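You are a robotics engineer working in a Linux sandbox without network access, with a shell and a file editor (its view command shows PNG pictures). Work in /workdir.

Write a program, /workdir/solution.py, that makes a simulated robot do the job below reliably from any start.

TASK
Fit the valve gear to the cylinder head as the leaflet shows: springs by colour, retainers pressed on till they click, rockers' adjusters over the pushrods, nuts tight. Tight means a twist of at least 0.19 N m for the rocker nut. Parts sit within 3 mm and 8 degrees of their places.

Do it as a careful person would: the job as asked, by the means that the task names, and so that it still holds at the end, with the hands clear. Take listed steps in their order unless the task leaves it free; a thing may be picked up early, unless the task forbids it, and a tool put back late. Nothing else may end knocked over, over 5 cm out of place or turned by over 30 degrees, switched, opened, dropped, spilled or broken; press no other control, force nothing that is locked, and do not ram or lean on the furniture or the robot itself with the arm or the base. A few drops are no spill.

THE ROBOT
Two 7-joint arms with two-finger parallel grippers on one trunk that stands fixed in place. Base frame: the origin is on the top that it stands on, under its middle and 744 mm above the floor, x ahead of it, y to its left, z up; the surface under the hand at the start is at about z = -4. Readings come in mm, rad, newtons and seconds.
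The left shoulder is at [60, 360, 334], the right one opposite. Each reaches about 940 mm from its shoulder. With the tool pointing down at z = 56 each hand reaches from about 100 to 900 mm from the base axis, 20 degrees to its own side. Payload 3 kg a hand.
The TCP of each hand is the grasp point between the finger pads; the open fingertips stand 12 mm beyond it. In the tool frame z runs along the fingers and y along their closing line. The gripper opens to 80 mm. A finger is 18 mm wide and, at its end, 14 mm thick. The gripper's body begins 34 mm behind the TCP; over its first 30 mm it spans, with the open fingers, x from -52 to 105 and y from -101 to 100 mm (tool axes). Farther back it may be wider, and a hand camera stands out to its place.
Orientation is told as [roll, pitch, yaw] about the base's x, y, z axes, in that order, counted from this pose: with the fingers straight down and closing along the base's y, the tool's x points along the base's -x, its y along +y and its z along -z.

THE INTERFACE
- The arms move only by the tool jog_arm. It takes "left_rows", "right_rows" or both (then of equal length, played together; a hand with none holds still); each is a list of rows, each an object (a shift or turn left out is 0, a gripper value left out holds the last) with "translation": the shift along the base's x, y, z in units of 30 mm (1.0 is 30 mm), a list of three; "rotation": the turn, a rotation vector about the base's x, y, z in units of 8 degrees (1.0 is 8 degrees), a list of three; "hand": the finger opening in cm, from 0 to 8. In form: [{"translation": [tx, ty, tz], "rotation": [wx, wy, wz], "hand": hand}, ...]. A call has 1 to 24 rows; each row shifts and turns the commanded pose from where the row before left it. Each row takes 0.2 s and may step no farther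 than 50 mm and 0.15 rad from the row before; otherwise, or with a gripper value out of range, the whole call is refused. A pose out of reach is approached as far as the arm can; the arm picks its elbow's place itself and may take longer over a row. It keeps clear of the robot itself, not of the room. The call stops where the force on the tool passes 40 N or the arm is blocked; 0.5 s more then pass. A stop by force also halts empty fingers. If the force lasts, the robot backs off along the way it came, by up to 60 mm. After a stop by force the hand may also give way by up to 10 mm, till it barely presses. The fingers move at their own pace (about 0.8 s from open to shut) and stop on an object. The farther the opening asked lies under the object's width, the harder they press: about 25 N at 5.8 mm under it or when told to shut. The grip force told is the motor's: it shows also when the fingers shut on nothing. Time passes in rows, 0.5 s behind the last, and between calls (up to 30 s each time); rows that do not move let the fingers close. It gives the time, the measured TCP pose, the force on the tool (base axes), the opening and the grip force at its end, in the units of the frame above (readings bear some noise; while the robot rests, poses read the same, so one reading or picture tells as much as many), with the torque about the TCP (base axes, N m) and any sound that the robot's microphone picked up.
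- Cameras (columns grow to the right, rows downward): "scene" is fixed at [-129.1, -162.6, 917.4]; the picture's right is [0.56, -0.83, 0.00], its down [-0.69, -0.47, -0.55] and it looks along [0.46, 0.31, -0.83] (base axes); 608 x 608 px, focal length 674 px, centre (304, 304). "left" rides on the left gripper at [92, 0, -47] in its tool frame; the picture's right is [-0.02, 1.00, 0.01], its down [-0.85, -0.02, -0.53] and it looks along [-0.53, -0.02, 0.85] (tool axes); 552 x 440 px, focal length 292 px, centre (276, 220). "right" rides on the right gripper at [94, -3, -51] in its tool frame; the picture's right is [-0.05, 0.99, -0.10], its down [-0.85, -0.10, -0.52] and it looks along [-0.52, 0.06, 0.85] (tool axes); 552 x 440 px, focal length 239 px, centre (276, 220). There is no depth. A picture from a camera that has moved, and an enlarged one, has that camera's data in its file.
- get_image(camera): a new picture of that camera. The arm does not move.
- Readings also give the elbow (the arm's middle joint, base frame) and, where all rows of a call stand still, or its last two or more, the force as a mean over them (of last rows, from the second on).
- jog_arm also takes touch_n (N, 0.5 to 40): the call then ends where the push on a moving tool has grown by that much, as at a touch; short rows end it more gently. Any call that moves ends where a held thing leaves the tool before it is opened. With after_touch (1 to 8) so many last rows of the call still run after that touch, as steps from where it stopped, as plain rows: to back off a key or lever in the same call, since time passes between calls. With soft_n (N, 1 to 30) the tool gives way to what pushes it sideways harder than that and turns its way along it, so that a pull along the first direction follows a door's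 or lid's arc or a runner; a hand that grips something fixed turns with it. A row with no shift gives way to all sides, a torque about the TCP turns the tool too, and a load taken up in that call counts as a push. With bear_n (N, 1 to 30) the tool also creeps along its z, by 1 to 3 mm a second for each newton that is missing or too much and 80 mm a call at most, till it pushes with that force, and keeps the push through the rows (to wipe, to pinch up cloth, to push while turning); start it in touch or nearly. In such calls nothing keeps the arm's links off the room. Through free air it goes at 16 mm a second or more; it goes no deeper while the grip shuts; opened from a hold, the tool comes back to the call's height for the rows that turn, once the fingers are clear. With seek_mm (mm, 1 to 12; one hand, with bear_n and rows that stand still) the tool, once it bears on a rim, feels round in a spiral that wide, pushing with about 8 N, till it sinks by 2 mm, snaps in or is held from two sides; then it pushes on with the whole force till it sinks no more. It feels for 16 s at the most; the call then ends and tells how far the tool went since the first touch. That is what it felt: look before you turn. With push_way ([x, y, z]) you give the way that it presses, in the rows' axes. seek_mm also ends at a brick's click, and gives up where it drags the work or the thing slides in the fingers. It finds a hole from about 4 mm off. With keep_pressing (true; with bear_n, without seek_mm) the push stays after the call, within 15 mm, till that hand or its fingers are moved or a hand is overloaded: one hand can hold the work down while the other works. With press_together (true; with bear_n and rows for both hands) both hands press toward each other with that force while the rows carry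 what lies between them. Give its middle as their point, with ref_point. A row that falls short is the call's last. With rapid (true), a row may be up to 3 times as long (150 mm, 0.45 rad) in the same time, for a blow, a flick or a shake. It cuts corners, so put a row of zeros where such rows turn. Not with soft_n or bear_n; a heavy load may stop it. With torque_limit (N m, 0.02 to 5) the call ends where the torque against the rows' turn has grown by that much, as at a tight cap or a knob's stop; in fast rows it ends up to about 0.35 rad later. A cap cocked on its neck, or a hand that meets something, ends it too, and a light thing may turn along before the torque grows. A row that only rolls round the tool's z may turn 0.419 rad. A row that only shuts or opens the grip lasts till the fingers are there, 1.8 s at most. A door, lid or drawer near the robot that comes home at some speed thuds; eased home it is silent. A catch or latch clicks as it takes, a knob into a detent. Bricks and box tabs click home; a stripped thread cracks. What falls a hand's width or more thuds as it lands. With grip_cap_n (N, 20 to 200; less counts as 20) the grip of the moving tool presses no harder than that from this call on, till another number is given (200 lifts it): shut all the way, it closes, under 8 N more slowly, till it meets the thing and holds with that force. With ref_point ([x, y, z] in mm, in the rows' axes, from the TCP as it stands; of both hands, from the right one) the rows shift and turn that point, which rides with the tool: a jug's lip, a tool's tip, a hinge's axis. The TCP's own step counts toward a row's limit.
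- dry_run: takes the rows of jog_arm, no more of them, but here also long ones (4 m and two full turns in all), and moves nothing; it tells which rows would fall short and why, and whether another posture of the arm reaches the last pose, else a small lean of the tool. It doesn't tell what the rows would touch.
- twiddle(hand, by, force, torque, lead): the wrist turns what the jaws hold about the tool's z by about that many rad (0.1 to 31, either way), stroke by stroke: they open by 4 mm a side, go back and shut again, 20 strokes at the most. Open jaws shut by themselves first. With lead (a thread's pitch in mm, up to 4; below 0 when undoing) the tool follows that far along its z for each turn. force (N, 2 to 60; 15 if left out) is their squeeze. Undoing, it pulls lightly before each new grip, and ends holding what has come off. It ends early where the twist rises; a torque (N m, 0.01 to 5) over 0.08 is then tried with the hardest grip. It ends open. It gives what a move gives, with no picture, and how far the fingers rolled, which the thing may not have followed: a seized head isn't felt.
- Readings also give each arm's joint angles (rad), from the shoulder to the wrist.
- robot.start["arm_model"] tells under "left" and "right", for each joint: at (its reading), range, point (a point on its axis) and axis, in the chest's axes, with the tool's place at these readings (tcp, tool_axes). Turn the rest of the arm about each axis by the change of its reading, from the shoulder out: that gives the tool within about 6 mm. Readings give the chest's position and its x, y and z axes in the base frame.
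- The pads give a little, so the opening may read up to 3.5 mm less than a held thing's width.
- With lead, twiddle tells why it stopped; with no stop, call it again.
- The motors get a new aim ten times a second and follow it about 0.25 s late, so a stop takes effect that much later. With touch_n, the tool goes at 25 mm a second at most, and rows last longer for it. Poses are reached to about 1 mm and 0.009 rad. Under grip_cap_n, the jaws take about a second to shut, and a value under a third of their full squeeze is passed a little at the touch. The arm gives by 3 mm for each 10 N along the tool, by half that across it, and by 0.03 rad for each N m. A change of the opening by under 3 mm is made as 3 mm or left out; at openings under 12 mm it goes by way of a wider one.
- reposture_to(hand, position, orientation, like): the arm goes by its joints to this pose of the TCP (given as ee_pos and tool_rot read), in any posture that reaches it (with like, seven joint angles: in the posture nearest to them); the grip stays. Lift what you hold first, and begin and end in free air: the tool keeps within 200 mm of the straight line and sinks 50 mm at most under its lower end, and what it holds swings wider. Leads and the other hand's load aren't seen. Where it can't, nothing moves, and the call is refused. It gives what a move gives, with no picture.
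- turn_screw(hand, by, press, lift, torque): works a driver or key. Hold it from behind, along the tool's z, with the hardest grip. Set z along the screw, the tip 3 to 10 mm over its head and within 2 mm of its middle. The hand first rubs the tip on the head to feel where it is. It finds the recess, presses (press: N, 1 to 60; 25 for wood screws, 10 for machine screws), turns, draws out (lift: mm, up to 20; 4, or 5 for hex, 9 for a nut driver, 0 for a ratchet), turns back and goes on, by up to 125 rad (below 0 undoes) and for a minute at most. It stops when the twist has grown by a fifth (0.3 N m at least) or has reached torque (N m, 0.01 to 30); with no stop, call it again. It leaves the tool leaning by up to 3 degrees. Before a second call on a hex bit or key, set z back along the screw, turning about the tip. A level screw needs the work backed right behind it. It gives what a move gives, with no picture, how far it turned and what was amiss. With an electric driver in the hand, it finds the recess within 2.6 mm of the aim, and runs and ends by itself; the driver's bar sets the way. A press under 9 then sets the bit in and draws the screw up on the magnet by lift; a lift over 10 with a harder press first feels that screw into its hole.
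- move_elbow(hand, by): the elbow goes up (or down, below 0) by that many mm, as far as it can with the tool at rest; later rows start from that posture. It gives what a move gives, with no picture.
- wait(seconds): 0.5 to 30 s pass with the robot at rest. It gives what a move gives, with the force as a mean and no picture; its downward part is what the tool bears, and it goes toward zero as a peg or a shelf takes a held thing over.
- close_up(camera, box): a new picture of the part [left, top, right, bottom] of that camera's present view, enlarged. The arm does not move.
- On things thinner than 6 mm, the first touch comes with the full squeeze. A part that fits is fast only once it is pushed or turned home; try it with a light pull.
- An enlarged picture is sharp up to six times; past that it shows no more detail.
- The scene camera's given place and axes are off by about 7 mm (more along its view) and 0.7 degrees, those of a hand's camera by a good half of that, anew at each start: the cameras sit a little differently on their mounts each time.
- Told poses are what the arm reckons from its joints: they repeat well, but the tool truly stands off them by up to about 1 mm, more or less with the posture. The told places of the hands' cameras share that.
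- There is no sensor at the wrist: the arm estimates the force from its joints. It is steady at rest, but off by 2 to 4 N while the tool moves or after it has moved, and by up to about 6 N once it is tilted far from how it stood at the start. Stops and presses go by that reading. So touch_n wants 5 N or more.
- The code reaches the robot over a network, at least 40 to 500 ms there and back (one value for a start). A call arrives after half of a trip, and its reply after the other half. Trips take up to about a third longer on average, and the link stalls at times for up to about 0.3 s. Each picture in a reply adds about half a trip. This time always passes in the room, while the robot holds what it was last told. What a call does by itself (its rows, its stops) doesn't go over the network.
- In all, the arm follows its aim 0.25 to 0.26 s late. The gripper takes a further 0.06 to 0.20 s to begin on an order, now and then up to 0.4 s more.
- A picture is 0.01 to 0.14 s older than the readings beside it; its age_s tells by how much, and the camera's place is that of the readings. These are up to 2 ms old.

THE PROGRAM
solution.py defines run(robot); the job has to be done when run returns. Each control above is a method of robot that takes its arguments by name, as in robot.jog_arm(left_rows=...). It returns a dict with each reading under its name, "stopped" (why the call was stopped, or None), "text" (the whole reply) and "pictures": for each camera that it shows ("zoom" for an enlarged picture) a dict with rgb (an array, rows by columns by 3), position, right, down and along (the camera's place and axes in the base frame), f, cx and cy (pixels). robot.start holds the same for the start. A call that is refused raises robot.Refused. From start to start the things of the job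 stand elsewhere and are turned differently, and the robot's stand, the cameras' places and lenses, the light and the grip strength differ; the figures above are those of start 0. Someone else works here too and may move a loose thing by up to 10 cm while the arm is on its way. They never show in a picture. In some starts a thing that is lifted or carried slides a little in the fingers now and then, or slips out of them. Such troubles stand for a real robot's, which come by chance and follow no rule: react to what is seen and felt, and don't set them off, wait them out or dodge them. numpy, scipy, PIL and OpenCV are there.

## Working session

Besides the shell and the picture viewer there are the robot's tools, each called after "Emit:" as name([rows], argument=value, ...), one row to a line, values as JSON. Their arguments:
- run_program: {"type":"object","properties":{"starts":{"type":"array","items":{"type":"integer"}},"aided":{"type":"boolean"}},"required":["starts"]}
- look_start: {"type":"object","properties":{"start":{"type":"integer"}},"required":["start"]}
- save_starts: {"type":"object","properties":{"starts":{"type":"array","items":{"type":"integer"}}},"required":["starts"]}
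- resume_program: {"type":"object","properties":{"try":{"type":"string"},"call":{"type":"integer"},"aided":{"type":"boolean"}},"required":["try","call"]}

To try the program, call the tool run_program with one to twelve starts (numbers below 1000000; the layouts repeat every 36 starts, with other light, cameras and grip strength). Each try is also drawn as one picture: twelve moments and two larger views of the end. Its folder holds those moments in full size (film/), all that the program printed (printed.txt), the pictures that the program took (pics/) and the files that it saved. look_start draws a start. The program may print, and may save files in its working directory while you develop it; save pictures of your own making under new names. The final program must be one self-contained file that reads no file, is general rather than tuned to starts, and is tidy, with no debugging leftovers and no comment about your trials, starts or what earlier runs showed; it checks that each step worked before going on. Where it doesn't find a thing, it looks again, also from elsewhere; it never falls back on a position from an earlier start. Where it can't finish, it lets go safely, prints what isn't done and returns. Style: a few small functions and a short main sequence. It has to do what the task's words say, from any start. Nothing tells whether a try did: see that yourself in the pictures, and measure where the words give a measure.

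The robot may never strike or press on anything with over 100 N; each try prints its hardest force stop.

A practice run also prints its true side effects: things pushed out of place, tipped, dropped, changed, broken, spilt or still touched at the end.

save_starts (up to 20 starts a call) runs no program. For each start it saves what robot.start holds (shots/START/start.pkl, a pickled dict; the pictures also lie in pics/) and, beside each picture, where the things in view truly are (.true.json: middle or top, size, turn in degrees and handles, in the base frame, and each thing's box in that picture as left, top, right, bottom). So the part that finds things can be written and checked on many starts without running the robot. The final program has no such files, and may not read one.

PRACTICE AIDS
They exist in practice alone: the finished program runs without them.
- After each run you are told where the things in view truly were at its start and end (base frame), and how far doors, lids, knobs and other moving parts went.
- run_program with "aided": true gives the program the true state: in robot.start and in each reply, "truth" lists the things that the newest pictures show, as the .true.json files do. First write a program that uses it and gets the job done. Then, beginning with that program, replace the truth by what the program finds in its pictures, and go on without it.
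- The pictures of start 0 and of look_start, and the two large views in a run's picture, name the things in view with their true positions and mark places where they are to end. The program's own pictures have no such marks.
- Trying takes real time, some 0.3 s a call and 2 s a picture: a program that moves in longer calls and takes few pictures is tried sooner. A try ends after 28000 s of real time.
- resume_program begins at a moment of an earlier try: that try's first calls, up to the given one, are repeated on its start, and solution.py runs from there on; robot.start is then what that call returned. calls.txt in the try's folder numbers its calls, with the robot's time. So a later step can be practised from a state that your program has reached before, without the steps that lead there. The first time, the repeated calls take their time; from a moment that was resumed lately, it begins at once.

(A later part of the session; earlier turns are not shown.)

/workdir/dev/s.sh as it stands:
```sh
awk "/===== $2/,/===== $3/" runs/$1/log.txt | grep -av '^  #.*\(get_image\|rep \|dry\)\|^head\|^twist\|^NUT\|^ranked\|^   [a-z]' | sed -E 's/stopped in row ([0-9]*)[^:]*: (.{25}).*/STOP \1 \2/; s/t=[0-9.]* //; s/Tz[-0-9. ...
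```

```bash
cd /workdir; sed -n 60,203p src/d_find.py; sh dev/s.sh 046_start51 'pushrod 4' 'rocker 1' | grep -a 'PICK\|SET\|PRINT\|found push\|rests\|drag\|DRAG' | tail -n +14 | cut -c1-140; awk '/===== pushrod 4/,/===== rocker 1/' runs/046_start51/log.txt | grep -a '^   pushrod'
```

```text
    for pose in poses:
        slack = int(10 * view.focal / distance(view.pose, pose))
        mask, corner = silhouette(view, shape, pose, 5)
        rim = cv2.dilate(mask, np.ones((9, 9))) - mask
        (left, top), (rows, cols) = corner + 300 - slack, np.add(mask.shape, 2 * slack)
        score = cv2.matchTemplate(padded[top:top + rows, left:left + cols],
                                  np.float32(mask / max(mask.sum(), 1) - rim / max(rim.sum(), 1)), cv2.TM_CCORR)
        _, best, _, at = cv2.minMaxLoc(score)
        place = view.on_level([view.pixels(pose[:3, 3]) + at - slack], pose[2, 3])[0]
        yield best, frame(place - pose[:3, 3]) @ pose


def part_guesses(view, kind, shape, ground):
    """Rough poses of parts of one kind, each with its contrast."""
    like = view.semblance(kind)
    size = view.focal / (view.pose[2, 3] - ground)
    patches = spots(like * view.clear(), 5 * size)
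    resting = [(attitude, ground - apply(attitude, shape.corners)[:, 2].min()) for attitude in attitudes(kind)]
    for seed in peaks(patches, 25, 0.08):
        if in_work_area(view.on_level([seed], ground + 20)[0]):
            poses = [frame(view.on_level([seed], z)[0]) @ attitude for attitude, z in resting]
            first, *others = covering_poses(view, like, shape, poses)
            yield from (found for found in (first, max(others, key=lambda f: f[0])) if found[0] > 0.33)
            if kind == "pushrod":
                half = shape.corners[:, 2].max()
                yield 3 * patches[seed[1], seed[0]], frame(view.on_level([seed], ground + 4 + 2 * half)[0] - half * UP)


def in_work_area(place):
    from_foot = np.abs(place[:2]) - (60, 357)
    on_robot = norm(from_foot) < 110 or (abs(from_foot) < (102, 95)).all() or norm(place[:2]) < 85
    return 30 < place[0] < 700 and abs(place[1]) < 740 and not on_robot


def colour_share(kind, points, views):
    """How much of what the views show at these points has the kind's colour."""
    shares = [likeness(view.colours(view.pixels(points)), kind)[view.shows(points)] for view in views]
    return np.concatenate(shares + [[0.0]]).mean()


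def contrast(kind, shape, pose, view):
    """How much more the part's silhouette has its colour than the rim round it."""
    mask, corner = silhouette(view, shape, pose, 6)
    rim = cv2.dilate(mask, np.ones((11, 11))) - cv2.dilate(mask, np.ones((3, 3)))
    shares = []
    for area in (mask, rim):
        pixels = np.argwhere(area)[::3, ::-1] + corner
        pixels = pixels[(pixels >= 0).all(1) & (pixels < view.rgb.shape[1::-1]).all(1)]
        pixels = pixels[view.unhanded[pixels[:, 1], pixels[:, 0]] > 0]
        shares.append(view.semblance(kind, (pixels[:, 1], pixels[:, 0])).sum() / (len(pixels) + 1))
    return shares[0] - shares[1]


def fit_part(kind, shapes, pose, views, sway=0.12):
    """The part near a pose, with a merit from its edges and its colour."""
    shape, sway = (shapes["rod top"], 0) if kind == "pushrod" and pose[2, 2] > 0.95 else (shapes[kind], sway)
    views = sorted(views, key=lambda view: distance(view.pose, pose))
    views = list(itertools.islice((view for view in views if view.shows(apply(pose, shape.points[::9])).mean() > 0.3), 4))
    if not views:
        return Part(kind, pose)
    reaches = np.geomspace(max(4, 5 * views[0].focal / distance(views[0].pose, pose)), 1.7, 6)
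    pose, support = fit(shape, pose, views, [3, 3, 3, sway, sway, 0.1 * (kind == "rocker")], reaches)
    merit = support * np.clip(0.4 + 1.3 * np.mean([contrast(kind, shape, pose, view) for view in views]), 0, 1)
    if kind == "rocker":
        locknut = shape.solids[4] * (0.7, 1, 1)
        merit += 0.3 * np.subtract(*[colour_share("nut", apply(pose, locknut * (1, end, 1)), views) for end in (1, -1)])
    return Part(kind, pose, merit, views)


def lookalikes(kind):
    """Rounds of turns after which a part looks much the same."""
    if kind == "rocker":
        rolls = [turned(z=end) @ turned(y=roll) for end in (0, np.pi) for roll in np.arange(8) * np.pi / 4]
        return [rolls, [turned(x=pitch) for pitch in (-0.25, 0, 0.25)], rolls[:8]]
    leans = [turned(0.7 * np.cos(a), 0.7 * np.sin(a)) for a in np.arange(6) * np.pi / 3]
    return [[]] if kind == "pushrod" else [leans, [turned(x=np.pi)]]


def settle(part, shapes, views):
    """The best of the poses that the part might be mistaken for."""
    def best(poses):
        return max([part] + [fit_part(part.kind, shapes, pose, views) for pose in poses], key=lambda rival: rival.merit)

    if part.merit < 0.5:
        part = best(shifted(x, y) @ part.pose for x, y in ((6, 0), (-6, 0), (0, 6), (0, -6)))
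    if part.kind not in ("rocker", "pushrod"):
        part = best(frame(part.place + z * UP) for z in (-10, -4, 2))
        part = best(frame(part.place) @ attitude for attitude in attitudes(part.kind)[1::2] if part.merit < 0.5)
    for turns in lookalikes(part.kind):
        part = best(part.pose @ turn for turn in turns)
        part = best(shifted(z=z) @ part.pose for z in (-5, 5))
    if part.kind != "rocker" and part.lean < 0.35:
        part = fit_part(part.kind, shapes, frame(part.place), views, sway=0)
    return part


def head_guesses(view, level=52):
    """Poses of the head from rows of four evenly spaced bores or labels."""
    r, g, b = np.log(view.rgb + 25).transpose(2, 0, 1)
    size = 4 * view.focal / (view.pose[2, 3] - level)
    for score, y in ((-spots(r + g + b, size), SPAN), (spots(r + b - 2 * g, size) + abs(spots(r - b, size)), LABEL_Y)):
        points = view.on_level(peaks(score, 40), level)
            scale = norm(b - a) / np.ptp(STATIONS)
            if 0.85 < scale < 1.15 and all(norm(points - a - t * (b - a), axis=1).min() < 4 for t in (1 / 3, 2 / 3)):
                yield frame((a + b) / 2, np.arctan2(*(b - a)[1::-1]) * UP, scale) @ shifted(y=-y)


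def calibrate(shape, poses, views, spread, reaches):
    """Fits a camera's mount along with a shape's place, yaw and size. Gives support, mount and the first pose."""
    def placed(pose, x):
        return pose @ frame(x[6:9], x[9] * UP, 1 + x[10])

    def sighting(pose, view):
        return shape, view, lambda x: view.pose @ inv(view.pose @ frame(x[:3], x[3:6])) @ placed(pose, x)

    best, support = adjust([sighting(pose, view) for pose, view in zip(poses, views)], spread, reaches)
    return support, frame(best[:3], best[3:6]), placed(poses[0], best)


def large_patches(view, kind):
    patch = cv2.morphologyEx(np.uint8(likeness(view.rgb, kind) > 0.4) * view.clear(), cv2.MORPH_CLOSE, np.ones((7, 7)))
    mask = np.zeros_like(patch)
    for line in cv2.findContours(patch, cv2.RETR_EXTERNAL, cv2.CHAIN_APPROX_SIMPLE)[0]:
        if cv2.contourArea(line) > 1500:
            cv2.fillPoly(mask, [cv2.convexHull(line) if kind == "paper" else line], 1)
    return mask


def bulk(views, kind, table, height):
    """Points on the outside of what the views' large patches of one colour may be, sloping away from the robot."""
    axes = np.arange(150, 720, 10), np.arange(-780, 780, 10), table + np.arange(10, height, 10)
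    grid = np.stack(np.meshgrid(*axes, indexing="ij"), -1)
    votes = np.zeros((2, *grid.shape[:3]))
    for view in views:
        pixels = np.float32(view.pixels(grid)).reshape(len(grid), -1, 2)
        mask, clear = large_patches(view, kind), cv2.erode(view.clear(), np.ones((21, 21)), borderValue=0)
        votes += [cv2.remap(m * clear, pixels, None, cv2.INTER_NEAREST).reshape(grid.shape[:3]) for m in (mask, 1 - mask)]
    full = np.logical_and.accumulate(votes[1] <= 0.3 * votes[0], axis=2)
    foot = cv2.morphologyEx(np.uint8(full[..., 0] & (votes[0, ..., 0] > 0)), cv2.MORPH_OPEN, np.ones((3, 3)))
    full &= grid[..., 2] - table < 19 * (np.cumsum(foot, 0) * foot)[..., None]
    return grid[full & ~ndimage.binary_erosion(full)]


found pushrod [470.77 -95.1   14.44] 0.55
PICK pushrod 4 left [470.77 -95.1   14.44] lean 1.52 hand z [-0.06 -0.03  1.  ] gap 47 held [-24.8    0.    -7.83] 1.56
SET DOWN pushrod 4 [238.01 155.98  44.47] 0.27
rests [228.84 157.22  37.69] 0.0 0.12
drag? inf inf
PRINT Trying again, as no free way was found.
found pushrod [216.22 146.99   8.49] 0.63
drag? inf inf
PRINT Trying again, as no free way was found.
found pushrod [235.94 154.14  16.99] 0.59
drag? inf inf
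PRINT Trying again, as no free way was found.
found pushrod [210.52 143.6    5.33] 0.52
drag? inf inf
PRINT Trying again, as no free way was found.
found pushrod [216.8  148.73   5.26] 0.57
drag? inf inf
PRINT Trying again, as no free way was found.
found pushrod [235.77 153.89  16.65] 0.58
drag? inf inf
PRINT Trying again, as no free way was found.
PRINT FAIL
found pushrod [235.47 154.06  15.49] 0.51
```

```bash
cd /workdir; ls; ls src dev; wc -l src/*; cat dev/mk.py
```

```text
dev
pics
runs
shots
solution.py
src
start0
view
dev:
C0.pkl
base.py
c1.py
cal.pkl
chain.py
chaos.py
col.pkl
core.py
data.py
dims.py
e1.py
e10.py
e10h.py
e11.py
e12.py
e13.py
e2.py
e3.py
e4.py
e5.py
e6.py
e7.py
e8.py
e9.py
ed.py
f.sh
g1.out
g1.py
g2.py
g3.py
g4.py
g5.py
h0.py
h1.py
h2.py
h2b.py
h3.py
head.pkl
head2.pkl
head3.pkl
j1.py
j2.py
k1.py
k2.py
k3.py
k4.py
k5.py
k6.py
kin.py
l1.py
l2.py
lg.sh
lgn.sh
m1.py
m2.py
m3.py
m4.py
m5.py
mk.py
n.sh
p.sh
p0.py
p1.py
p2.py
p3.py
p4.py
p5.py
q.py
r1.out
r1.py
s.sh
s1.py
s2.py
src_bak1
src_bak2
src_bak3
src_bak4
src_bak5
src_bak6
st.py
t1.py
t2.py
t3.py
t4.py
t5.py
t6.py
tile.py
v1.py
v2.py
v3.py
v4.py
v5.py
w1.py
wrap.py
x1.py
x2.py

src:
a_geometry.py
b_parts.py
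c_view.py
d_find.py
e_arm.py
f_bench.py
g_plan.py
h_work.py
  130 src/a_geometry.py
   72 src/b_parts.py
  136 src/c_view.py
  203 src/d_find.py
  253 src/e_arm.py
  271 src/f_bench.py
  317 src/g_plan.py
  469 src/h_work.py
 1851 total
# mk.py [RUN STATE [only-expression]] -> dev solution.py
import sys,glob,zlib,base64,pickle
s=''.join(open(f).read() for f in sorted(glob.glob('/workdir/src/*.py')))+open('/workdir/dev/wrap.py').read()
a=sys.argv[1:]
if a and a[0]!='-':
    b=open(f'/workdir/runs/{a[0]}/state_{a[1]}.pkl','rb').read(); print('call',pickle.loads(b)['call'])
    s+=f'_STATE = {base64.b64encode(zlib.compress(b))!r}\n'
if len(a)>2: s+=f'_ONLY = lambda b, seat: {a[2]}\n'
open('/workdir/solution.py','w').write(s)
import re,ast,builtins
src=''.join(open(f).read() for f in sorted(glob.glob('/workdir/src/*.py')))
have=set(re.findall(r'def (\w+)',src))|{n.attr for n in ast.walk(ast.parse(src)) if isinstance(n,ast.Attribute) and isinstance(n.ctx,ast.Store)}|{'KEEP_OUT','PARKED'}
for o,at in set(re.findall(r'\b(bench|arm|seat|part|grip|view|self|held|active|seen)\.(\w+)',src)):
    if at not in have: print('LINT attr',o,at)
T=ast.parse(src); names=set(dir(builtins))|{'log','trouble'}
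for n in ast.walk(T):
    if isinstance(n,ast.Name) and isinstance(n.ctx,ast.Store): names.add(n.id)
    if isinstance(n,(ast.FunctionDef,ast.ClassDef)): names.add(n.name)
    if isinstance(n,ast.arg): names.add(n.arg)
    if isinstance(n,ast.alias): names.add(n.asname or n.name)
for n in {n.id for n in ast.walk(T) if isinstance(n,ast.Name)}-names: print('LINT name',n)
import symtable
top=symtable.symtable(src,'s','exec'); G={x.get_name() for x in top.get_symbols() if x.is_assigned() or x.is_imported()}|set(dir(builtins))|{'log','trouble'}
def walk(t):
    for x in t.get_symbols():
        if x.is_global() and x.get_name() not in G: print('LINT global',t.get_name(),x.get_name())
    for c in t.get_children(): walk(c)
walk(top)
```

```bash
cd /workdir; cat src/f_bench.py
```

```text
# ---------------------------------------------------------------- the bench

LIKELY, SURE = 0.4, 0.62
# The nearest that the wall behind the bench can be, in the axes of the mat.
WALL = [(700 - 0.05 * abs(y), y, z) for y in range(-780, 790, 30) for z in range(0, 500, 30)]
# The room that the arms leave round their feet and round the camera's post between them.
FEET = np.vstack([lathe(60, y, (np.interp(z, (72, 100), (100, 80)), z), sides=60) for y in (-354, 354) for z in range(0, 280, 9)]
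                 + [lathe(0, 0, (60, z)) for z in range(0, 150, 14)]
                 + [lathe(-0.16 * z, -0.2 * z, (43, 130 + z), sides=12) for z in range(0, 600, 25)])


class Seat:
    """A part's place on the head."""

    def __init__(self, kind, station):
        self.kind, self.step, self.station = kind, kind.split()[-1], station
        y, z, self.entry, self.slack = STEPS[self.step]
        self.place = np.array([STATIONS[station], y, z])
        self.yaw, self.setbacks, self.costs, self.rests = None, 0, {}, []

    def __str__(self):
        return f"{self.kind} {self.station + 1}"


class Bench:
    """What is known of the head, the loose parts and the things that stand round them."""

    def __init__(self, robot):
        self.arms = [Arm(robot, "left"), Arm(robot, "right")]
        self.active, self.scale, self.head = None, 1.0, np.eye(4)
        self.body, self.shapes = Shape(head_solids(), 4), {}
        self.fitted, self.loose, self.mistaken, self.colours = [], [], [], []
        self.counted, self.shifts = 0, itertools.cycle((0, 50, -40))
        self.leaflet = self.cloths = self.rack = self.mat = self.bare = self.wall = np.zeros((0, 3))

    @property
    def board(self):
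        return self.head[2, 3] - DECK * self.scale

    @property
    def lane(self):
        """The height at which a hand and its load pass over everything."""
        return self.head[2, 3] + 122 * self.scale + 28

    @property
    def lacks_part(self):
        return len(self.loose + self.fitted) < self.counted

    def use(self, arm):
        for other in self.arms:
            if other is not arm:
                other.park()
        self.active = arm
        arm.relax()

    def corrected(self, arm, view):
        return view.but(pose=view.pose @ arm.mount, rgb=view.rgb * arm.gain, screens=view.screens + [(self.body, self.head)])

    def look(self, arm):
        return self.corrected(arm, arm.picture())

    def sweep(self, arm, shift):
        """Pictures from straight above the arm's half of the bench. The wrist keeps off a wall that may run askew."""
        self.use(arm)
        arm.open(0)
        views = []
        for n, y in enumerate(np.add((530, 380, 230, 80), shift)):
            for x in (335, min(455, 500 - 0.27 * y))[::(-1) ** n]:
                arm.travel(frame((x, arm.sign * y, 260 + shift / 2), (0, 0.55, 0)))
                views.append(arm.picture())
        return views

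    def circle(self, arm, place):
        """Pictures of one place from all round."""
        self.use(arm)
        arm.open(80)
        above = arm.pushed_out(frame((*place[:2], 195)), 330)
        poses, views = [above @ turned(z=arm.easy_yaw(place) + arm.sign * wrist) for wrist in (2.25, 0.75, -0.75, -2.25)], []
        arm.travel(arm.drawn_in(poses[0]))
        arm.relax(0.5)
        for pose in poses:
            arm.travel(pose)
            views.append(arm.picture())
        return views

    def find_head(self, views):
        """The head's likeliest pose, with its size, and the view that shows it."""
        bare = Shape(head_solids(), 4)
        found = [(*fit(bare, guess, [view], [5, 5, 0, 0, 0, 0.05], [6, 4, 3, 2]), view)
                 for view in views for guess in head_guesses(view)]
        pose, support, view = max(found, key=lambda f: f[1], default=(None, 0, None))
        log('find_head', support)  # dev
        if support < 0.5:
            raise Trouble("the cylinder head was not found")
        return pose, view

    def calibrate(self, arm, views, guess, eye):
        """Finds how the arm's camera sits and what it takes for grey. Gives the head's pose, with its size."""
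        close = self.circle(arm, guess[:3, 3])
        pads = Shape([box(-9, 9, a * s, b * s, -9.8, 5.5) for s in (-1, 1) for a, b in ((40, 49), (49, 54))], 1)
        tries = []
        for start in (shifted(z=z) for z in (-7, 0, 7)):
            moved = [view.but(pose=view.pose @ start, screens=[]) for view in close]
            rough = start @ calibrate(pads, [view.hand for view in close], moved, [3, 3, 4] + [0] * 8, np.geomspace(20, 3, 8))[1]
            moved = [view.but(pose=view.pose @ rough) for view in views + close]
            for grow in (0.96, 1, 1.04):
                poses = [eye @ frame(scale=grow) @ inv(eye) @ guess] * len(moved)
                support, mount, pose = calibrate(self.body, poses, moved, [2, 2, 3] + [0.007] * 3 + [5, 5, 8, 0.02, 0.03],
                                                 [16, 16, 12, 12, 8, 6, 4, 3, 2, 2, 2])
                tries.append((support, rough @ mount, pose))
        support, arm.mount, pose = max(tries, key=lambda t: t[0])
        log('calibrate', arm.side, np.array([t[0] for t in tries]), arm.mount[:3, 3], pose[:3, 3], norm(pose[:3, 0]))  # dev
        if support < 0.48:
            raise Trouble("the cylinder head could not be measured")
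        deck = apply(pose, [(x, y, 0.5) for x in range(-104, 105, 13) for y in range(-40, 53, 13)])
        moved = [view.but(pose=view.pose @ arm.mount, screens=view.screens + [(self.body, pose)]) for view in views + close]
        greys = [view.colours(view.pixels(deck))[view.shows(deck)] for view in moved]
        arm.gain = np.float32(138 / np.mean([np.median(grey, 0) for grey in greys if len(grey) > 20], 0))
        return pose

    def measure(self):
        """Finds the head, calibrates both cameras on it and takes stock of the bench."""
        shift = next(self.shifts)
        views = {arm: self.sweep(arm, shift) for arm in self.arms}
        guess, view = self.find_head(sum(views.values(), []))
        poses = [self.calibrate(arm, views[arm], guess, view.pose) for arm in self.arms[::-1]]
        self.scale = np.mean([norm(pose[:3, 0]) for pose in poses])
        self.head = frame(poses[-1][:3, 3], yaw_of(poses[-1]) * UP)
        self.shapes = part_shapes(self.scale)
        self.record([])
        self.take_stock([self.corrected(arm, view) for arm in self.arms for view in views[arm]])

    def survey(self):
        """Looks over the whole bench again, from other places than the last time."""
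        arms, shift = sorted(self.arms, key=lambda arm: arm is not self.active), next(self.shifts)
        views = [(arm, view) for arm in arms for view in self.sweep(arm, shift)]
        near = sorted((self.corrected(*pair) for pair in views), key=lambda view: distance(view.pose, self.head))[:4]
        if not self.track_head(*near):
            raise Trouble("the cylinder head was not found")
        self.take_stock([self.corrected(*pair) for pair in views])

    def take_stock(self, views):
        self.find_mat(views)
        table = self.board - BOARD
        self.leaflet = bulk(views, "paper", table, 290)
        self.cloths = np.vstack([bulk(views, kind, table, 115) for kind in ("red cloth", "blue cloth")])
        self.loose = []
        self.find_parts(views)
        self.counted = len(self.loose + self.fitted)
        racked = [part for part in self.loose if part.kind == "pushrod" and part.place[2] > self.board + 36 * self.scale]
        self.rack = np.vstack([self.rack] + [drum(*rod.place[:2], 26, self.board, self.board + 21 * self.scale) for rod in racked])
        if not self.fitted:
            self.colours = [max(("red spring", "blue spring"), key=lambda kind: colour_share(kind, label, views))
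                            for label in (self.on_head(box(x - 8.5, x + 8.5, -54, -49, 0.5, 0.6)) for x in STATIONS)]
        log('stock', self.colours, *[f'\n   {p.kind} {p.place} lean {p.lean:.2f} merit {p.merit:.2f}' for p in self.loose])  # dev

    def find_mat(self, views):
        """Notes points all over the mat, those of them that lie bare, and the wall that runs along it."""
        grid = np.array(list(itertools.product(range(100, 600, 6), range(-630, 630, 6), [self.board])))
        green = sum((likeness(view.colours(view.pixels(grid)), "mat") > 0.4) & view.shows(grid) for view in views)
        if (green > 1).sum() < 1000:
            raise Trouble("the mat was not found")
        self.bare = grid[green > 1]
        middle, size, angle = cv2.minAreaRect(np.float32(self.bare[:, :2]))
        sides = [np.linspace(-length / 2, length / 2, int(length / 5) + 2) for length in size]
        self.mat = apply(frame((*middle, self.board), np.radians(angle) * UP), list(itertools.product(*sides, [0])))
        self.wall = apply(turned(z=np.radians((angle + 45) % 90 - 45)), WALL)

    def find_parts(self, views):
        """Adds the missing parts to the loose ones: first those that are sure, then the best of the doubtful ones."""
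        doubtful = []
        for kind in ("red spring", "blue spring", "nut", "rocker", "retainer", "pushrod"):
            for part in self.candidates(kind, views):
                if part.merit > SURE:
                    self.admit(part)
                else:
                    doubtful.append(part)
        for part in sorted(doubtful, key=lambda part: -part.merit):
            self.admit(part)

    def candidates(self, kind, views):
        """Likely parts of one kind, for as long as any are missing."""
        guesses = [(*guess, view.pose[:3, 3]) for view in views if self.is_missing(kind)
                   for guess in part_guesses(view, kind, self.shapes[kind], self.board)]
        tried = []
        for cover, pose, eye in sorted(guesses, key=lambda guess: -guess[0]):
            if not self.is_missing(kind) or len(tried) > 120:
                break
            if self.is_vacant(pose) and sum(distance(pose, other) < 12 for other in tried) < 3:
                tried.append(pose)
                lower = frame((pose[:3, 3] - eye) * BOARD / (eye[2] - pose[2, 3])) @ pose
                part = max((fit_part(kind, self.shapes, start, views) for start in (pose, lower)), key=lambda p: p.merit)
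                if part.merit > (0.2 if cover > 0.5 else 0.27):
                    part = settle(part, self.shapes, part.views)
                if part.merit > LIKELY and self.is_resting(part):
                    yield part

    def admit(self, part):
        if self.is_missing(part.kind) and self.is_vacant(part.pose):
            self.ground(part)
            self.loose.append(part)
            log('found', part.kind, part.place, round(part.merit, 2))  # dev

    def is_missing(self, kind):
        return sum(known.kind == kind for known in self.fitted + self.loose) < (2 if "spring" in kind else 4)

    def is_vacant(self, pose):
        place = pose[:3, 3]
        taken = [norm(self.points(part) - place, axis=1).min() < 11 for part in self.loose + self.mistaken]
        in_head = (abs(apply(inv(self.head), place)[:2] / self.scale - (0, 3)) < (126, 65)).all()
        return in_work_area(place) and not (any(taken) or in_head or (norm(self.leaflet[:, :2] - place[:2], axis=1) < 8).any())

    def is_resting(self, part):
        return -BOARD - 10 < apply(part.pose, self.shapes[part.kind].corners)[:, 2].min() - self.board < 10

    def ground(self, part):
        """Slides a part along the line of sight till it neither floats nor sinks into the mat or the table."""
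        from_mat = norm(self.mat[:, :2] - part.place[:2], axis=1)
        reach = np.ptp(self.points(part)[:, :2], axis=0).max() / 2 + 8
        high = self.board - BOARD * (from_mat.min() > reach) + 7 * (part.kind == "pushrod")
        low = self.board - BOARD * (norm(self.mat[from_mat < reach + from_mat.min()].mean(0)[:2] - part.place[:2]) > 2)
        bottom, ray = self.points(part)[:, 2].min(), part.views[0].pose[:3, 3] - part.place
        part.pose = frame((np.clip(bottom, low - 1, high + 1) - bottom) * ray / ray[2]) @ part.pose

    def points(self, part):
        return apply(part.pose, np.vstack([self.shapes[part.kind].points[::4], self.shapes[part.kind].corners]))

    def obstacles(self, target=None):
        """A tree of points on all that an arm must keep clear of, when it goes for the target."""
        clouds = [FEET, self.leaflet, self.rack, self.wall, apply(self.head, self.body.points)]
        clouds += [self.points(part) for part in self.loose if part is not target]
        if target and self.points(target)[:, 2].min() < self.board - 5:
            clouds.append(self.mat[norm(self.mat - target.place, axis=1) < 180] - 1.5 * UP)
        points = np.vstack(clouds)
        return cKDTree(points[np.unique((points / 3).round(), axis=0, return_index=True)[1]])

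    def floor_under(self, hand):
        return self.board - BOARD * (hand[2, 3] < self.board + 11)

    def on_head(self, points):
        return apply(self.head, self.scale * np.asarray(points))

    def seated(self, seat):
        return Part(seat.kind, self.head @ frame(self.scale * seat.place))

    def is_home(self, seat, pose):
        miss = pose[:3, 3] - self.seated(seat).place
        return norm(miss[:2]) < 2.8 and miss[2] < seat.slack * self.scale and Part(seat.kind, pose).lean < 0.2

    def record(self, fitted):
        self.fitted = fitted
        solids = head_solids() + [solid + seat.place for seat in fitted for solid in SOLIDS[seat.kind]]
        self.body = Shape([self.scale * solid for solid in solids], 3)

    def track_head(self, *views):
        """Updates the head's pose, also if it has been moved. Tells whether the views show it."""
        def fitted(guess):
            return fit(self.body, guess, views, [2, 2, 1, 0, 0, 0.01], [8, 6, 4, 3, 2, 2])

        views = [view.but(screens=[screen for screen in view.screens if screen[0] is not self.body]) for view in views]
        pose, support = fitted(self.head)
        if support < 0.52:
            guesses = [frame(guess[:3, 3], yaw_of(guess) * UP) for view in views for guess in head_guesses(view, self.head[2, 3])]
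            guesses += [shifted(x, y) @ self.head for x in (-7, 0, 7) for y in (-7, 0, 7)]
            pose, support = fitted(max(map(fitted, guesses), key=lambda f: f[1])[0])
        log('head', pose[:3, 3], round(yaw_of(pose), 4), round(support, 2))  # dev
        if support > 0.35:
            self.head = pose
        return support > 0.35
```

```bash
cd /workdir; cat src/h_work.py
```

```text
# ---------------------------------------------------------------- taking parts and setting them down

def withdraw(bench, arm, rise=50):
    """Takes the hand back up to the lane."""
    lane, hover, near = route(bench, arm, arm.aim, rise)
    if distance(arm.aim, lane) > 3 or norm(turn_between(arm.aim, lane)) > 0.05:
        arm.jog(paced([arm.aim, near], 10))
        arm.go(hover, lane)


def approach(bench, arm, goal, target=None):
    """Brings the hand high above the goal, in a posture from which it can get there."""
    lane, hover, near = route(bench, arm, goal)
    arm.failures.append((goal, 8))
    bench.use(arm)
    arm.travel(lane)
    for cost, posture in ranked_postures(bench, arm, goal, bench.obstacles(target)):
        if cost < np.inf:
            arm.adopt(posture)
            verdict = arm.rehearse([hover, near, goal])
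            if "short" not in verdict:
                return arm.go(hover)
            if "another posture" not in verdict:
                break
    arm.failures.append((goal, 30))
    raise Trouble("the place was out of reach")


def sighted(bench, part, *views):
    return fit_part(part.kind, bench.shapes, part.pose, views, sway=0.12 * (part.kind == "rocker" or part.lean > 0.1))


def disown(bench, part, view):
    bench.loose.remove(part)
    bench.find_parts([view])
    if bench.is_vacant(part.pose):
        bench.mistaken.append(part)
    raise Trouble("the part was not where it had been seen")


def adapted(bench, grip):
    """The grip, shifted to where its part has been seen last."""
    def change(other):
        return distance(grip.held.pose, other.held.pose) + 30 * norm(turn_between(grip.hand, other.hand))

    best = min(grips(bench, grip.part), key=lambda other: change(other) + 0.2 * other.cost, default=None)
    if not best or change(best) > 9 or abs(best.held.lean - grip.held.lean) > 0.4:
        raise Trouble("the part lies otherwise than planned")
    return best


def check_part(bench, arm, part):
    """Makes sure that the part is still there. Gives the view."""
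    view = bench.look(arm)
    seen = sighted(bench, part, view)
    log('recheck', part.kind, part.place, seen.place, round(seen.lean, 2), round(seen.merit, 2))  # dev
    if seen.merit < 0.3 or norm((seen.place - part.place)[:2]) > 6:
        disown(bench, part, view)
    return view


def home_in(bench, arm, grip):
    """Checks from high above and from close by how the part lies. Gives the grip that suits it."""
    part, above = grip.part, check_part(bench, arm, grip.part)
    if part.kind == "rocker" or part.lean > 0.1:
        views = [above] + part.views
        seen = settle(sighted(bench, part, *views), bench.shapes, views)
        log('settled', seen.place, round(seen.lean, 2), round(seen.merit, 2))  # dev
        part.pose, part.views = seen.follow(part).pose, seen.views
    arm.go(arm.above(adapted(bench, grip).hand, 32), step=20, touch_n=12)
    near = bench.look(arm)
    seen = sighted(bench, part, above, near)
    check = sighted(bench, seen, near)
    log('near', seen.place, round(seen.lean, 2), round(seen.merit, 2), round(check.merit, 2), 'q', arm.joints)  # dev
    if check.views and check.merit < 0.22:
        disown(bench, part, near)
    if seen.views:
        bench.ground(seen)
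    log('grounded', seen.place)  # dev
    part.pose = seen.follow(part).pose
    return adapted(bench, grip)


def seize(bench, arm, grip):
    """Goes down on the part, shuts the fingers and lifts it."""
    arm.feel(arm.above(grip.hand, 5), 2, 7)
    if not arm.lower(grip.hand[2, 3], 2):
        if distance(arm.pose, grip.hand) > 3.5:
            raise Trouble("the fingers met something")
        arm.rise(0.8)
    opening = arm.gap
    if not arm.open(0):
        arm.rise(1.5)
        arm.open(0)
    bench.loose = [part for part in bench.loose if part is not grip.part]
    log('gap', arm.gap, round(grip.span, 1), round(grip.width, 1), arm.pose[:3, 3] - grip.hand[:3, 3])  # dev
    if not max(grip.span - 12, 5) < arm.gap < grip.width + 3:
        arm.open(opening)
        raise Trouble("the grip missed")
    arm.held = grip.held.at(frame(apply(inv(arm.pose), grip.hand[:3, 3]) * (1, 0, 1)) @ grip.held.pose)
    arm.sure = abs(arm.gap + 1 - grip.span) < 3
    withdraw(bench, arm, 32)
    sight_held(bench, arm)


def search(bench, kind=None):
    """Looks for a part that has gone astray: first under the hand, then all over the bench."""
    if bench.lacks_part:
        bench.find_parts([bench.look(bench.active)])
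    if bench.lacks_part:
        bench.survey()
    if kind and not any(part.kind == kind for part in bench.loose):
        bench.mistaken = []
        bench.survey()


def drag(bench, arm, goal, shift, part):
    """Draws a part out of a tight spot with the shut fingertips, and looks where it has come to lie."""
    log('DRAG', part.kind, arm.side, part.place, 'by', shift[:3, 3], 'hand', goal[:3, 3], goal[:3, 2])  # dev
    arm.open(0)
    approach(bench, arm, goal, part)
    check_part(bench, arm, part)
    arm.go(arm.above(goal, 15), step=20, touch_n=12)
    arm.lower(goal[2, 3] - 5, 9)
    pressed = shifted(z=-1.5) @ arm.aim
    arm.follow([pressed, shift @ pressed], 2, touch_n=15)
    bench.loose.remove(part)
    arm.rise(25)
    arm.go(route(bench, arm, arm.aim)[1])
    bench.find_parts([bench.look(arm)])


def pick(bench, seat, parts):
    """Takes the part that is easiest to get. Where all are hard to get, one is drawn into the open instead."""
    plan = plan_pick(bench, seat, parts)
    if plan[0] > 6 * REGRIP:
        cost, *way = plan_drag(bench, seat, parts)
        log('drag?', round(plan[0], 1), round(cost, 1))  # dev
        if cost + REGRIP < plan[0]:
            return drag(bench, *way)
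    if plan[0] == np.inf:
        bench.counted = np.inf
    arm, goal, gap, grip = chosen(plan)
    log('PICK', seat, arm.side, grip.part.place, 'lean', round(grip.part.lean, 2), 'hand z', goal[:3, 2], 'gap', round(gap), 'held', grip.held.place, round(grip.held.lean, 2))  # dev
    arm.open(gap)
    approach(bench, arm, goal, grip.part)
    grip = home_in(bench, arm, grip)
    arm.go(arm.above(grip.hand, 24), step=8)
    seize(bench, arm, grip)
    arm.failures.pop()


def sight_held(bench, arm):
    """Updates how the part lies in the fingers. Gives the view, with the part among its screens."""
    if not arm.held:
        raise Trouble("the part slipped out of the fingers")
    view, shape, axes = bench.look(arm), bench.shapes[arm.held.kind], abs(arm.held.pose[:3, :3].T)
    spread, fits = np.r_[axes @ (1.5, 0.2, 3), axes @ (0.005, 0.08, 0.005)], []
    for slip, tilt in itertools.product((0, 4), (0, 0.3, -0.3, 0.6, -0.6)):
        start = view.hand @ frame(-(6 + slip) * UP, (0, tilt, 0)) @ shifted(z=6) @ arm.held.pose
        pose, support = fit(shape, start, [view], spread, [10, 7, 5, 4, 3, 2])
        fits.append((pose, support - 0.15 * abs(tilt)))
    pose, support = max(fits, key=lambda f: f[1])
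    if support > 0.25:
        arm.held.pose = inv(view.hand) @ pose
    arm.sure &= support > 0.3
    log('held', (inv(view.hand) @ pose)[:3, 3], (inv(view.hand) @ pose)[:3, 2], np.array([fits[0][1], support]))  # dev
    return view.but(screens=view.screens + [(shape, pose)])


def check_spot(bench, arm, place):
    spot, view = drum(*place[:2], 14, bench.board, bench.board), sight_held(bench, arm)
    log('spot', colour_share("mat", spot, [view]), view.shows(spot).mean())  # dev
    if view.shows(spot).mean() > 0.4 and colour_share("mat", spot, [view]) < 0.3:
        bench.bare = bench.bare[norm(bench.bare - spot.mean(0), axis=1) > 25]
        raise Trouble("the spot on the mat was not free")


def set_down(bench, arm, seat):
    """Stands the held part on a free spot of the mat and looks at how it has come to rest."""
    _, goal = chosen(plan_drop(bench, resting_hands(bench, arm, seat), arm.gap))
    lane, hover, near = route(bench, arm, goal, 15)
    part = arm.held.at(goal @ arm.held.pose)
    log('SET DOWN', seat, part.place, round(part.lean, 2))  # dev
    approach(bench, arm, goal)
    check_spot(bench, arm, part.place)
    arm.go(near, step=20, touch_n=12)
    arm.feel(shifted(z=-4) @ goal, 2, 5)
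    arm.failures.pop()
    seat.rests.append(part.place)
    arm.open(arm.gap + 10)
    arm.go(arm.aim @ shifted(z=14), shifted(z=25) @ arm.aim @ shifted(z=22), step=5)
    views = [bench.look(arm)]
    arm.go(hover)
    views.append(bench.look(arm))
    upright = frame(part.place) @ squared(part, UP)
    upright = shifted(z=bench.board - apply(upright, bench.shapes[seat.kind].corners)[:, 2].min()) @ upright
    seen = settle(fit_part(seat.kind, bench.shapes, upright, views), bench.shapes, views)
    log('rests', seen.place, round(seen.lean, 2), round(seen.merit, 2))  # dev
    known = len(bench.loose)
    if seen.merit > 0.35:
        bench.ground(seen)
        bench.loose.append(seen)
    else:
        bench.find_parts(views[1:])
    for found in bench.loose[known:]:
        found.follow(part)
    arm.go(lane)


# ---------------------------------------------------------------- fitting

def aligned(bench, arm, seat):
    """The hand's pose that has the part in its seat, by one picture of both the part and the head."""
    if not bench.track_head(sight_held(bench, arm)):
        bench.counted = np.inf
        raise Trouble("the head was not where it had been seen")
    if arm.held.lean > 0.27:
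        raise Trouble("the part has tilted in the fingers")
    yaw = 0 if seat.step == "rocker" else yaw_of(inv(bench.head) @ arm.pose @ arm.held.pose)
    return bench.seated(seat).pose @ turned(z=yaw) @ inv(arm.held.pose)


def thread_on(bench, arm, seat, play):
    """One try at lowering the held part onto its seat. Tells whether it got there, or was lost on the way."""
    goal, entry, slack = aligned(bench, arm, seat), seat.entry * bench.scale, seat.slack * bench.scale
    arm.go(shifted(z=entry + 4) @ goal, step=4)
    arm.lower(goal[2, 3] - 1.5, slack + 1.5)
    log('short', arm.pose[:3, 3] - goal[:3, 3])  # dev
    if arm.held and arm.pose[2, 3] - goal[2, 3] > slack:
        arm.wriggle(play)
        arm.lower(goal[2, 3] - 1.5, slack + 1.5)
        log('sought', arm.pose[:3, 3] - goal[:3, 3])  # dev
    if arm.held:
        sight_held(bench, arm)
        log('miss', apply(arm.pose, arm.held.place) - bench.seated(seat).place, 'q', arm.joints)  # dev
        if not bench.is_home(seat, arm.pose @ arm.held.pose):
            arm.go(shifted(z=entry + 9) @ goal, step=6)
            return False
    return True


def insert(bench, arm, seat):
    """Puts the held part on its seat and lets it go."""
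    arm.sure = arm.clicked = False
    _, goal = chosen(plan_drop(bench, fitting_hands(bench, arm, seat, arm.held), arm.gap))
    log('INSERT', seat, arm.side, goal[:3, 3])  # dev
    approach(bench, arm, goal)
    goal, seat.yaw = aligned(bench, arm, seat), yaw_of(goal)
    arm.go(shifted(z=seat.entry * bench.scale + 9) @ goal, step=20, touch_n=12)
    if not any(thread_on(bench, arm, seat, play) for play in (1, 1.7, 2.4)):
        raise Trouble("the part would not go on")
    arm.failures.pop()
    if seat.step == "nut" and arm.held:
        run_down(bench, arm, seat)
    elif arm.held:
        arm.open(arm.gap + 8)
    arm.rise(22)


def over_seat(bench, seat, height):
    """The upright hand with its fingertips this high above the seated part's middle."""
    return frame(bench.seated(seat).place + (height + 12) * UP, seat.yaw * UP)


def is_seen_home(bench, arm, seat):
    above = over_seat(bench, seat, (82 - seat.place[2]) * bench.scale + 14)
    arm.rise(above[2, 3] - arm.aim[2, 3])
    arm.travel(above)
    view = bench.look(arm)
    bench.track_head(view)
    seated, shape = bench.seated(seat), bench.shapes["rod top" if seat.step == "pushrod" else seat.kind]
    pose, support = max((fit(shape, shifted(z=z) @ seated.pose, [view], [1, 1, 1, 0.03, 0.03, 0.02], [6, 4, 3, 2, 2])
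                         for z in np.arange(0, seat.slack, 3)), key=lambda f: f[1])
    log('confirm', seat, pose[:3, 3] - seated.place, pose[:3, 2], round(support, 2))  # dev
    return support > 0.5 and bench.is_home(seat, pose)


def touch_top(bench, arm, seat, start=9):
    """Sets the fingertips on the part, either side of its hole. Gives its height above its seat."""
    top, gap = bench.shapes[seat.kind].solids[0][:, 2].max(), {"pushrod": 0, "nut": 17.5 * bench.scale}.get(seat.step, 13)
    above = over_seat(bench, seat, top + start)
    arm.rise(above[2, 3] - arm.aim[2, 3])
    if abs(arm.gap - gap) > 2:
        arm.open(gap)
    arm.travel(above)
    arm.lower(above[2, 3] - start - 6, 10)
    log('top', arm.pose[:3, 3] - over_seat(bench, seat, top)[:3, 3])  # dev
    return arm.pose[2, 3] - above[2, 3] + start


def take_back(bench, arm, seat, part):
    height = part.place[2] - bench.seated(seat).place[2]
    grip = Grip(bench, part, over_seat(bench, seat, HOLD[seat.kind] * bench.scale + height), 0)
    arm.rise(8)
    arm.open(grip.width + 10)
    seize(bench, arm, grip)


def check_by_touch(bench, arm, seat):
    """Feels whether the part is down on its seat. One that has stuck higher up is taken off again."""
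    height = touch_top(bench, arm, seat, seat.entry * bench.scale + 9)
    if height < -4:
        seat.yaw = None
        raise Trouble("the part was not on its seat")
    if height > seat.slack * bench.scale + 1:
        take_back(bench, arm, seat, Part(seat.kind, shifted(z=height - 2.5) @ bench.seated(seat).pose))
        raise Trouble("the part had stuck above its seat")


def click_home(bench, arm, seat):
    """Presses the retainer down with the fingertips. Tells whether it has clicked."""
    for force in (27, 32):
        if not arm.clicked:
            arm.feel(shifted(z=-18) @ arm.aim, 1, force)
            log('pressed', arm.pose[2, 3] - over_seat(bench, seat, 4.5 * bench.scale)[2, 3], arm.clicked)  # dev
    return arm.clicked


def straddle(bench, arm, seat):
    start = over_seat(bench, seat, 1.5)
    arm.roll(arm.wrist(start) - arm.wrist(arm.aim))
    arm.go(start, step=5, touch_n=12)


def run_down(bench, arm, seat):
    """Spins the nut down its thread, stroke by stroke, till it stops."""
    stroke = max(free_stroke(bench, arm, over_seat(bench, seat, 1.5)), 0.6)
    if not arm.held or arm.held.lean > 0.06 or abs(arm.held.place[0]) > 2:
        arm.open(25 * bench.scale + 12)
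    for _ in range(int(48 / stroke)):
        if not arm.held:
            straddle(bench, arm, seat)
        arm.held = None
        if arm.twiddle(stroke, 1.2 * bench.scale):
            return


def grind_tight(bench, arm, seat):
    """Twists the nut by its top. A hand that drifts bears on one spot only, so it is tilted off that spot."""
    if abs(touch_top(bench, arm, seat)) > 3:
        return False
    top, tilt, stops = frame((*bench.seated(seat).place[:2], arm.pose[2, 3]), seat.yaw * UP), np.zeros(2), 0
    for n, torque in enumerate(TIGHT * np.linspace(1.3, 1, 12)):
        met, drift = arm.grind(top @ turned(z=-0.13 * (n % 3)) @ turned(*tilt), 25 / bench.scale, torque)
        log('twist', f'{"S" * met}({drift[0]:.1f},{drift[1]:.1f})')  # dev
        nut_yaw(bench, arm, seat)  # dev
        tilt, stops = np.clip(tilt - 0.004 * drift, -0.05, 0.05), stops + met
        if stops == 3:
            break
    return stops > 0


def tighten(bench, arm, seat):
    """Tells whether the nut has come tight. Where the pads slip on its side, the fingertips finish it from above."""
    run_down(bench, arm, seat)
    straddle(bench, arm, seat)
    nut_yaw(bench, arm, seat)  # dev
    met = [arm.wrench(share * TIGHT) for share in (1.25, 1.25, 1)]
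    log('twist', 'W' + ''.join(str(int(m)) for m in met))  # dev
    nut_yaw(bench, arm, seat)  # dev
    return all(met) or grind_tight(bench, arm, seat) or any(met)


def secure(bench, arm, seat):
    """Checks that the part is on its seat, and fastens it. A retainer that does not click is upside down."""
    if not is_seen_home(bench, arm, seat) or seat.step == "retainer":
        check_by_touch(bench, arm, seat)
    fasten = {"retainer": click_home, "nut": tighten}.get(seat.step)
    if fasten and not fasten(bench, arm, seat):
        seat.setbacks += 1
        if seat.setbacks < 3:
            if seat.step == "retainer":
                take_back(bench, arm, seat, Part(seat.kind, bench.seated(seat).pose @ turned(x=np.pi), sided=True))
            raise Trouble(f"{seat} did not come fast")
        print(f"Not done: {seat} is on its seat, but may not be fast.")
    bench.record(bench.fitted + [seat])


# ---------------------------------------------------------------- the job

def advance(bench, seat):
    """Takes the next step toward filling the seat. Tells whether it is filled."""
    arm = bench.active
    if not arm.held and seat.yaw is not None:
        secure(bench, arm, seat)
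        return True
    seat.yaw = None
    withdraw(bench, arm)
    if not arm.held:
        search(bench, seat.kind)
        rate_seat(bench, seat)
        pick(bench, seat, bench.loose)
    elif arm.held.kind != seat.kind:
        set_down(bench, arm, Seat(arm.held.kind, 0))
    elif arm.sure and fitting_cost(arm, seat, arm.held) < handover_cost(seat) + 3:
        insert(bench, arm, seat)
    else:
        set_down(bench, arm, seat)
    return False


def make_way(bench, seats):
    """Moves a part that the gear on these seats would hem in. Tells whether none is left."""
    withdraw(bench, bench.active)
    if bench.active.held:
        set_down(bench, bench.active, Seat(bench.active.held.kind, 0))
    search(bench)
    for seat, part in hemmed_in(bench, seats):
        pick(bench, seat, [part])
        return False
    return True


def persist(action, tries, bench, subject):
    """Repeats an action till it is done. Tells whether it got so far."""
    for arm in bench.arms:
        arm.failures = arm.failures[-8:]
    for _ in range(tries):
        try:
            if action(bench, subject):
                return True
        except (Trouble, bench.active.robot.Refused) as trouble:
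            print(f"Trying again, as {trouble}.")
    return False


def fill(bench, seat):
    if not persist(advance, 32, bench, seat):
        raise Trouble(f"{seat} could not be fitted")


def prepare(bench):
    for arm in bench.arms:
        raised = shifted(z=max(330 - arm.aim[2, 3], 0)) @ arm.aim
        arm.go(raised, shifted(x=min(450 - raised[0, 3], 0)) @ raised)
    for _ in range(3):
        try:
            return bench.measure()
        except Trouble as trouble:
            print(f"Looking again, as {trouble}.")
    raise Trouble("the bench could not be made out")


def stand_clear(bench):
    arm = bench.active
    if bench.shapes:
        withdraw(bench, arm)
    if arm.held:
        set_down(bench, arm, Seat(arm.held.kind, 0))
    arm.park()


def run(robot):
    bench = Bench(robot)
    try:
        prepare(bench)
        for step in STEPS:
            seats = [Seat(colour if step == "spring" else step, n) for n, colour in enumerate(bench.colours)]
            persist(make_way, 8, bench, seats)
            for seat in seats:
                fill(bench, seat)
    except (Trouble, robot.Refused) as trouble:
        left = list(itertools.product(STEPS, range(1, 5)))[len(bench.fitted):]
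        print(f"Stopped, as {trouble}. Not done:", ", ".join(f"{step} {n}" for step, n in left))
    try:
        stand_clear(bench)
    except (Trouble, robot.Refused) as trouble:
        print(f"The hand could not be parked: {trouble}")
```

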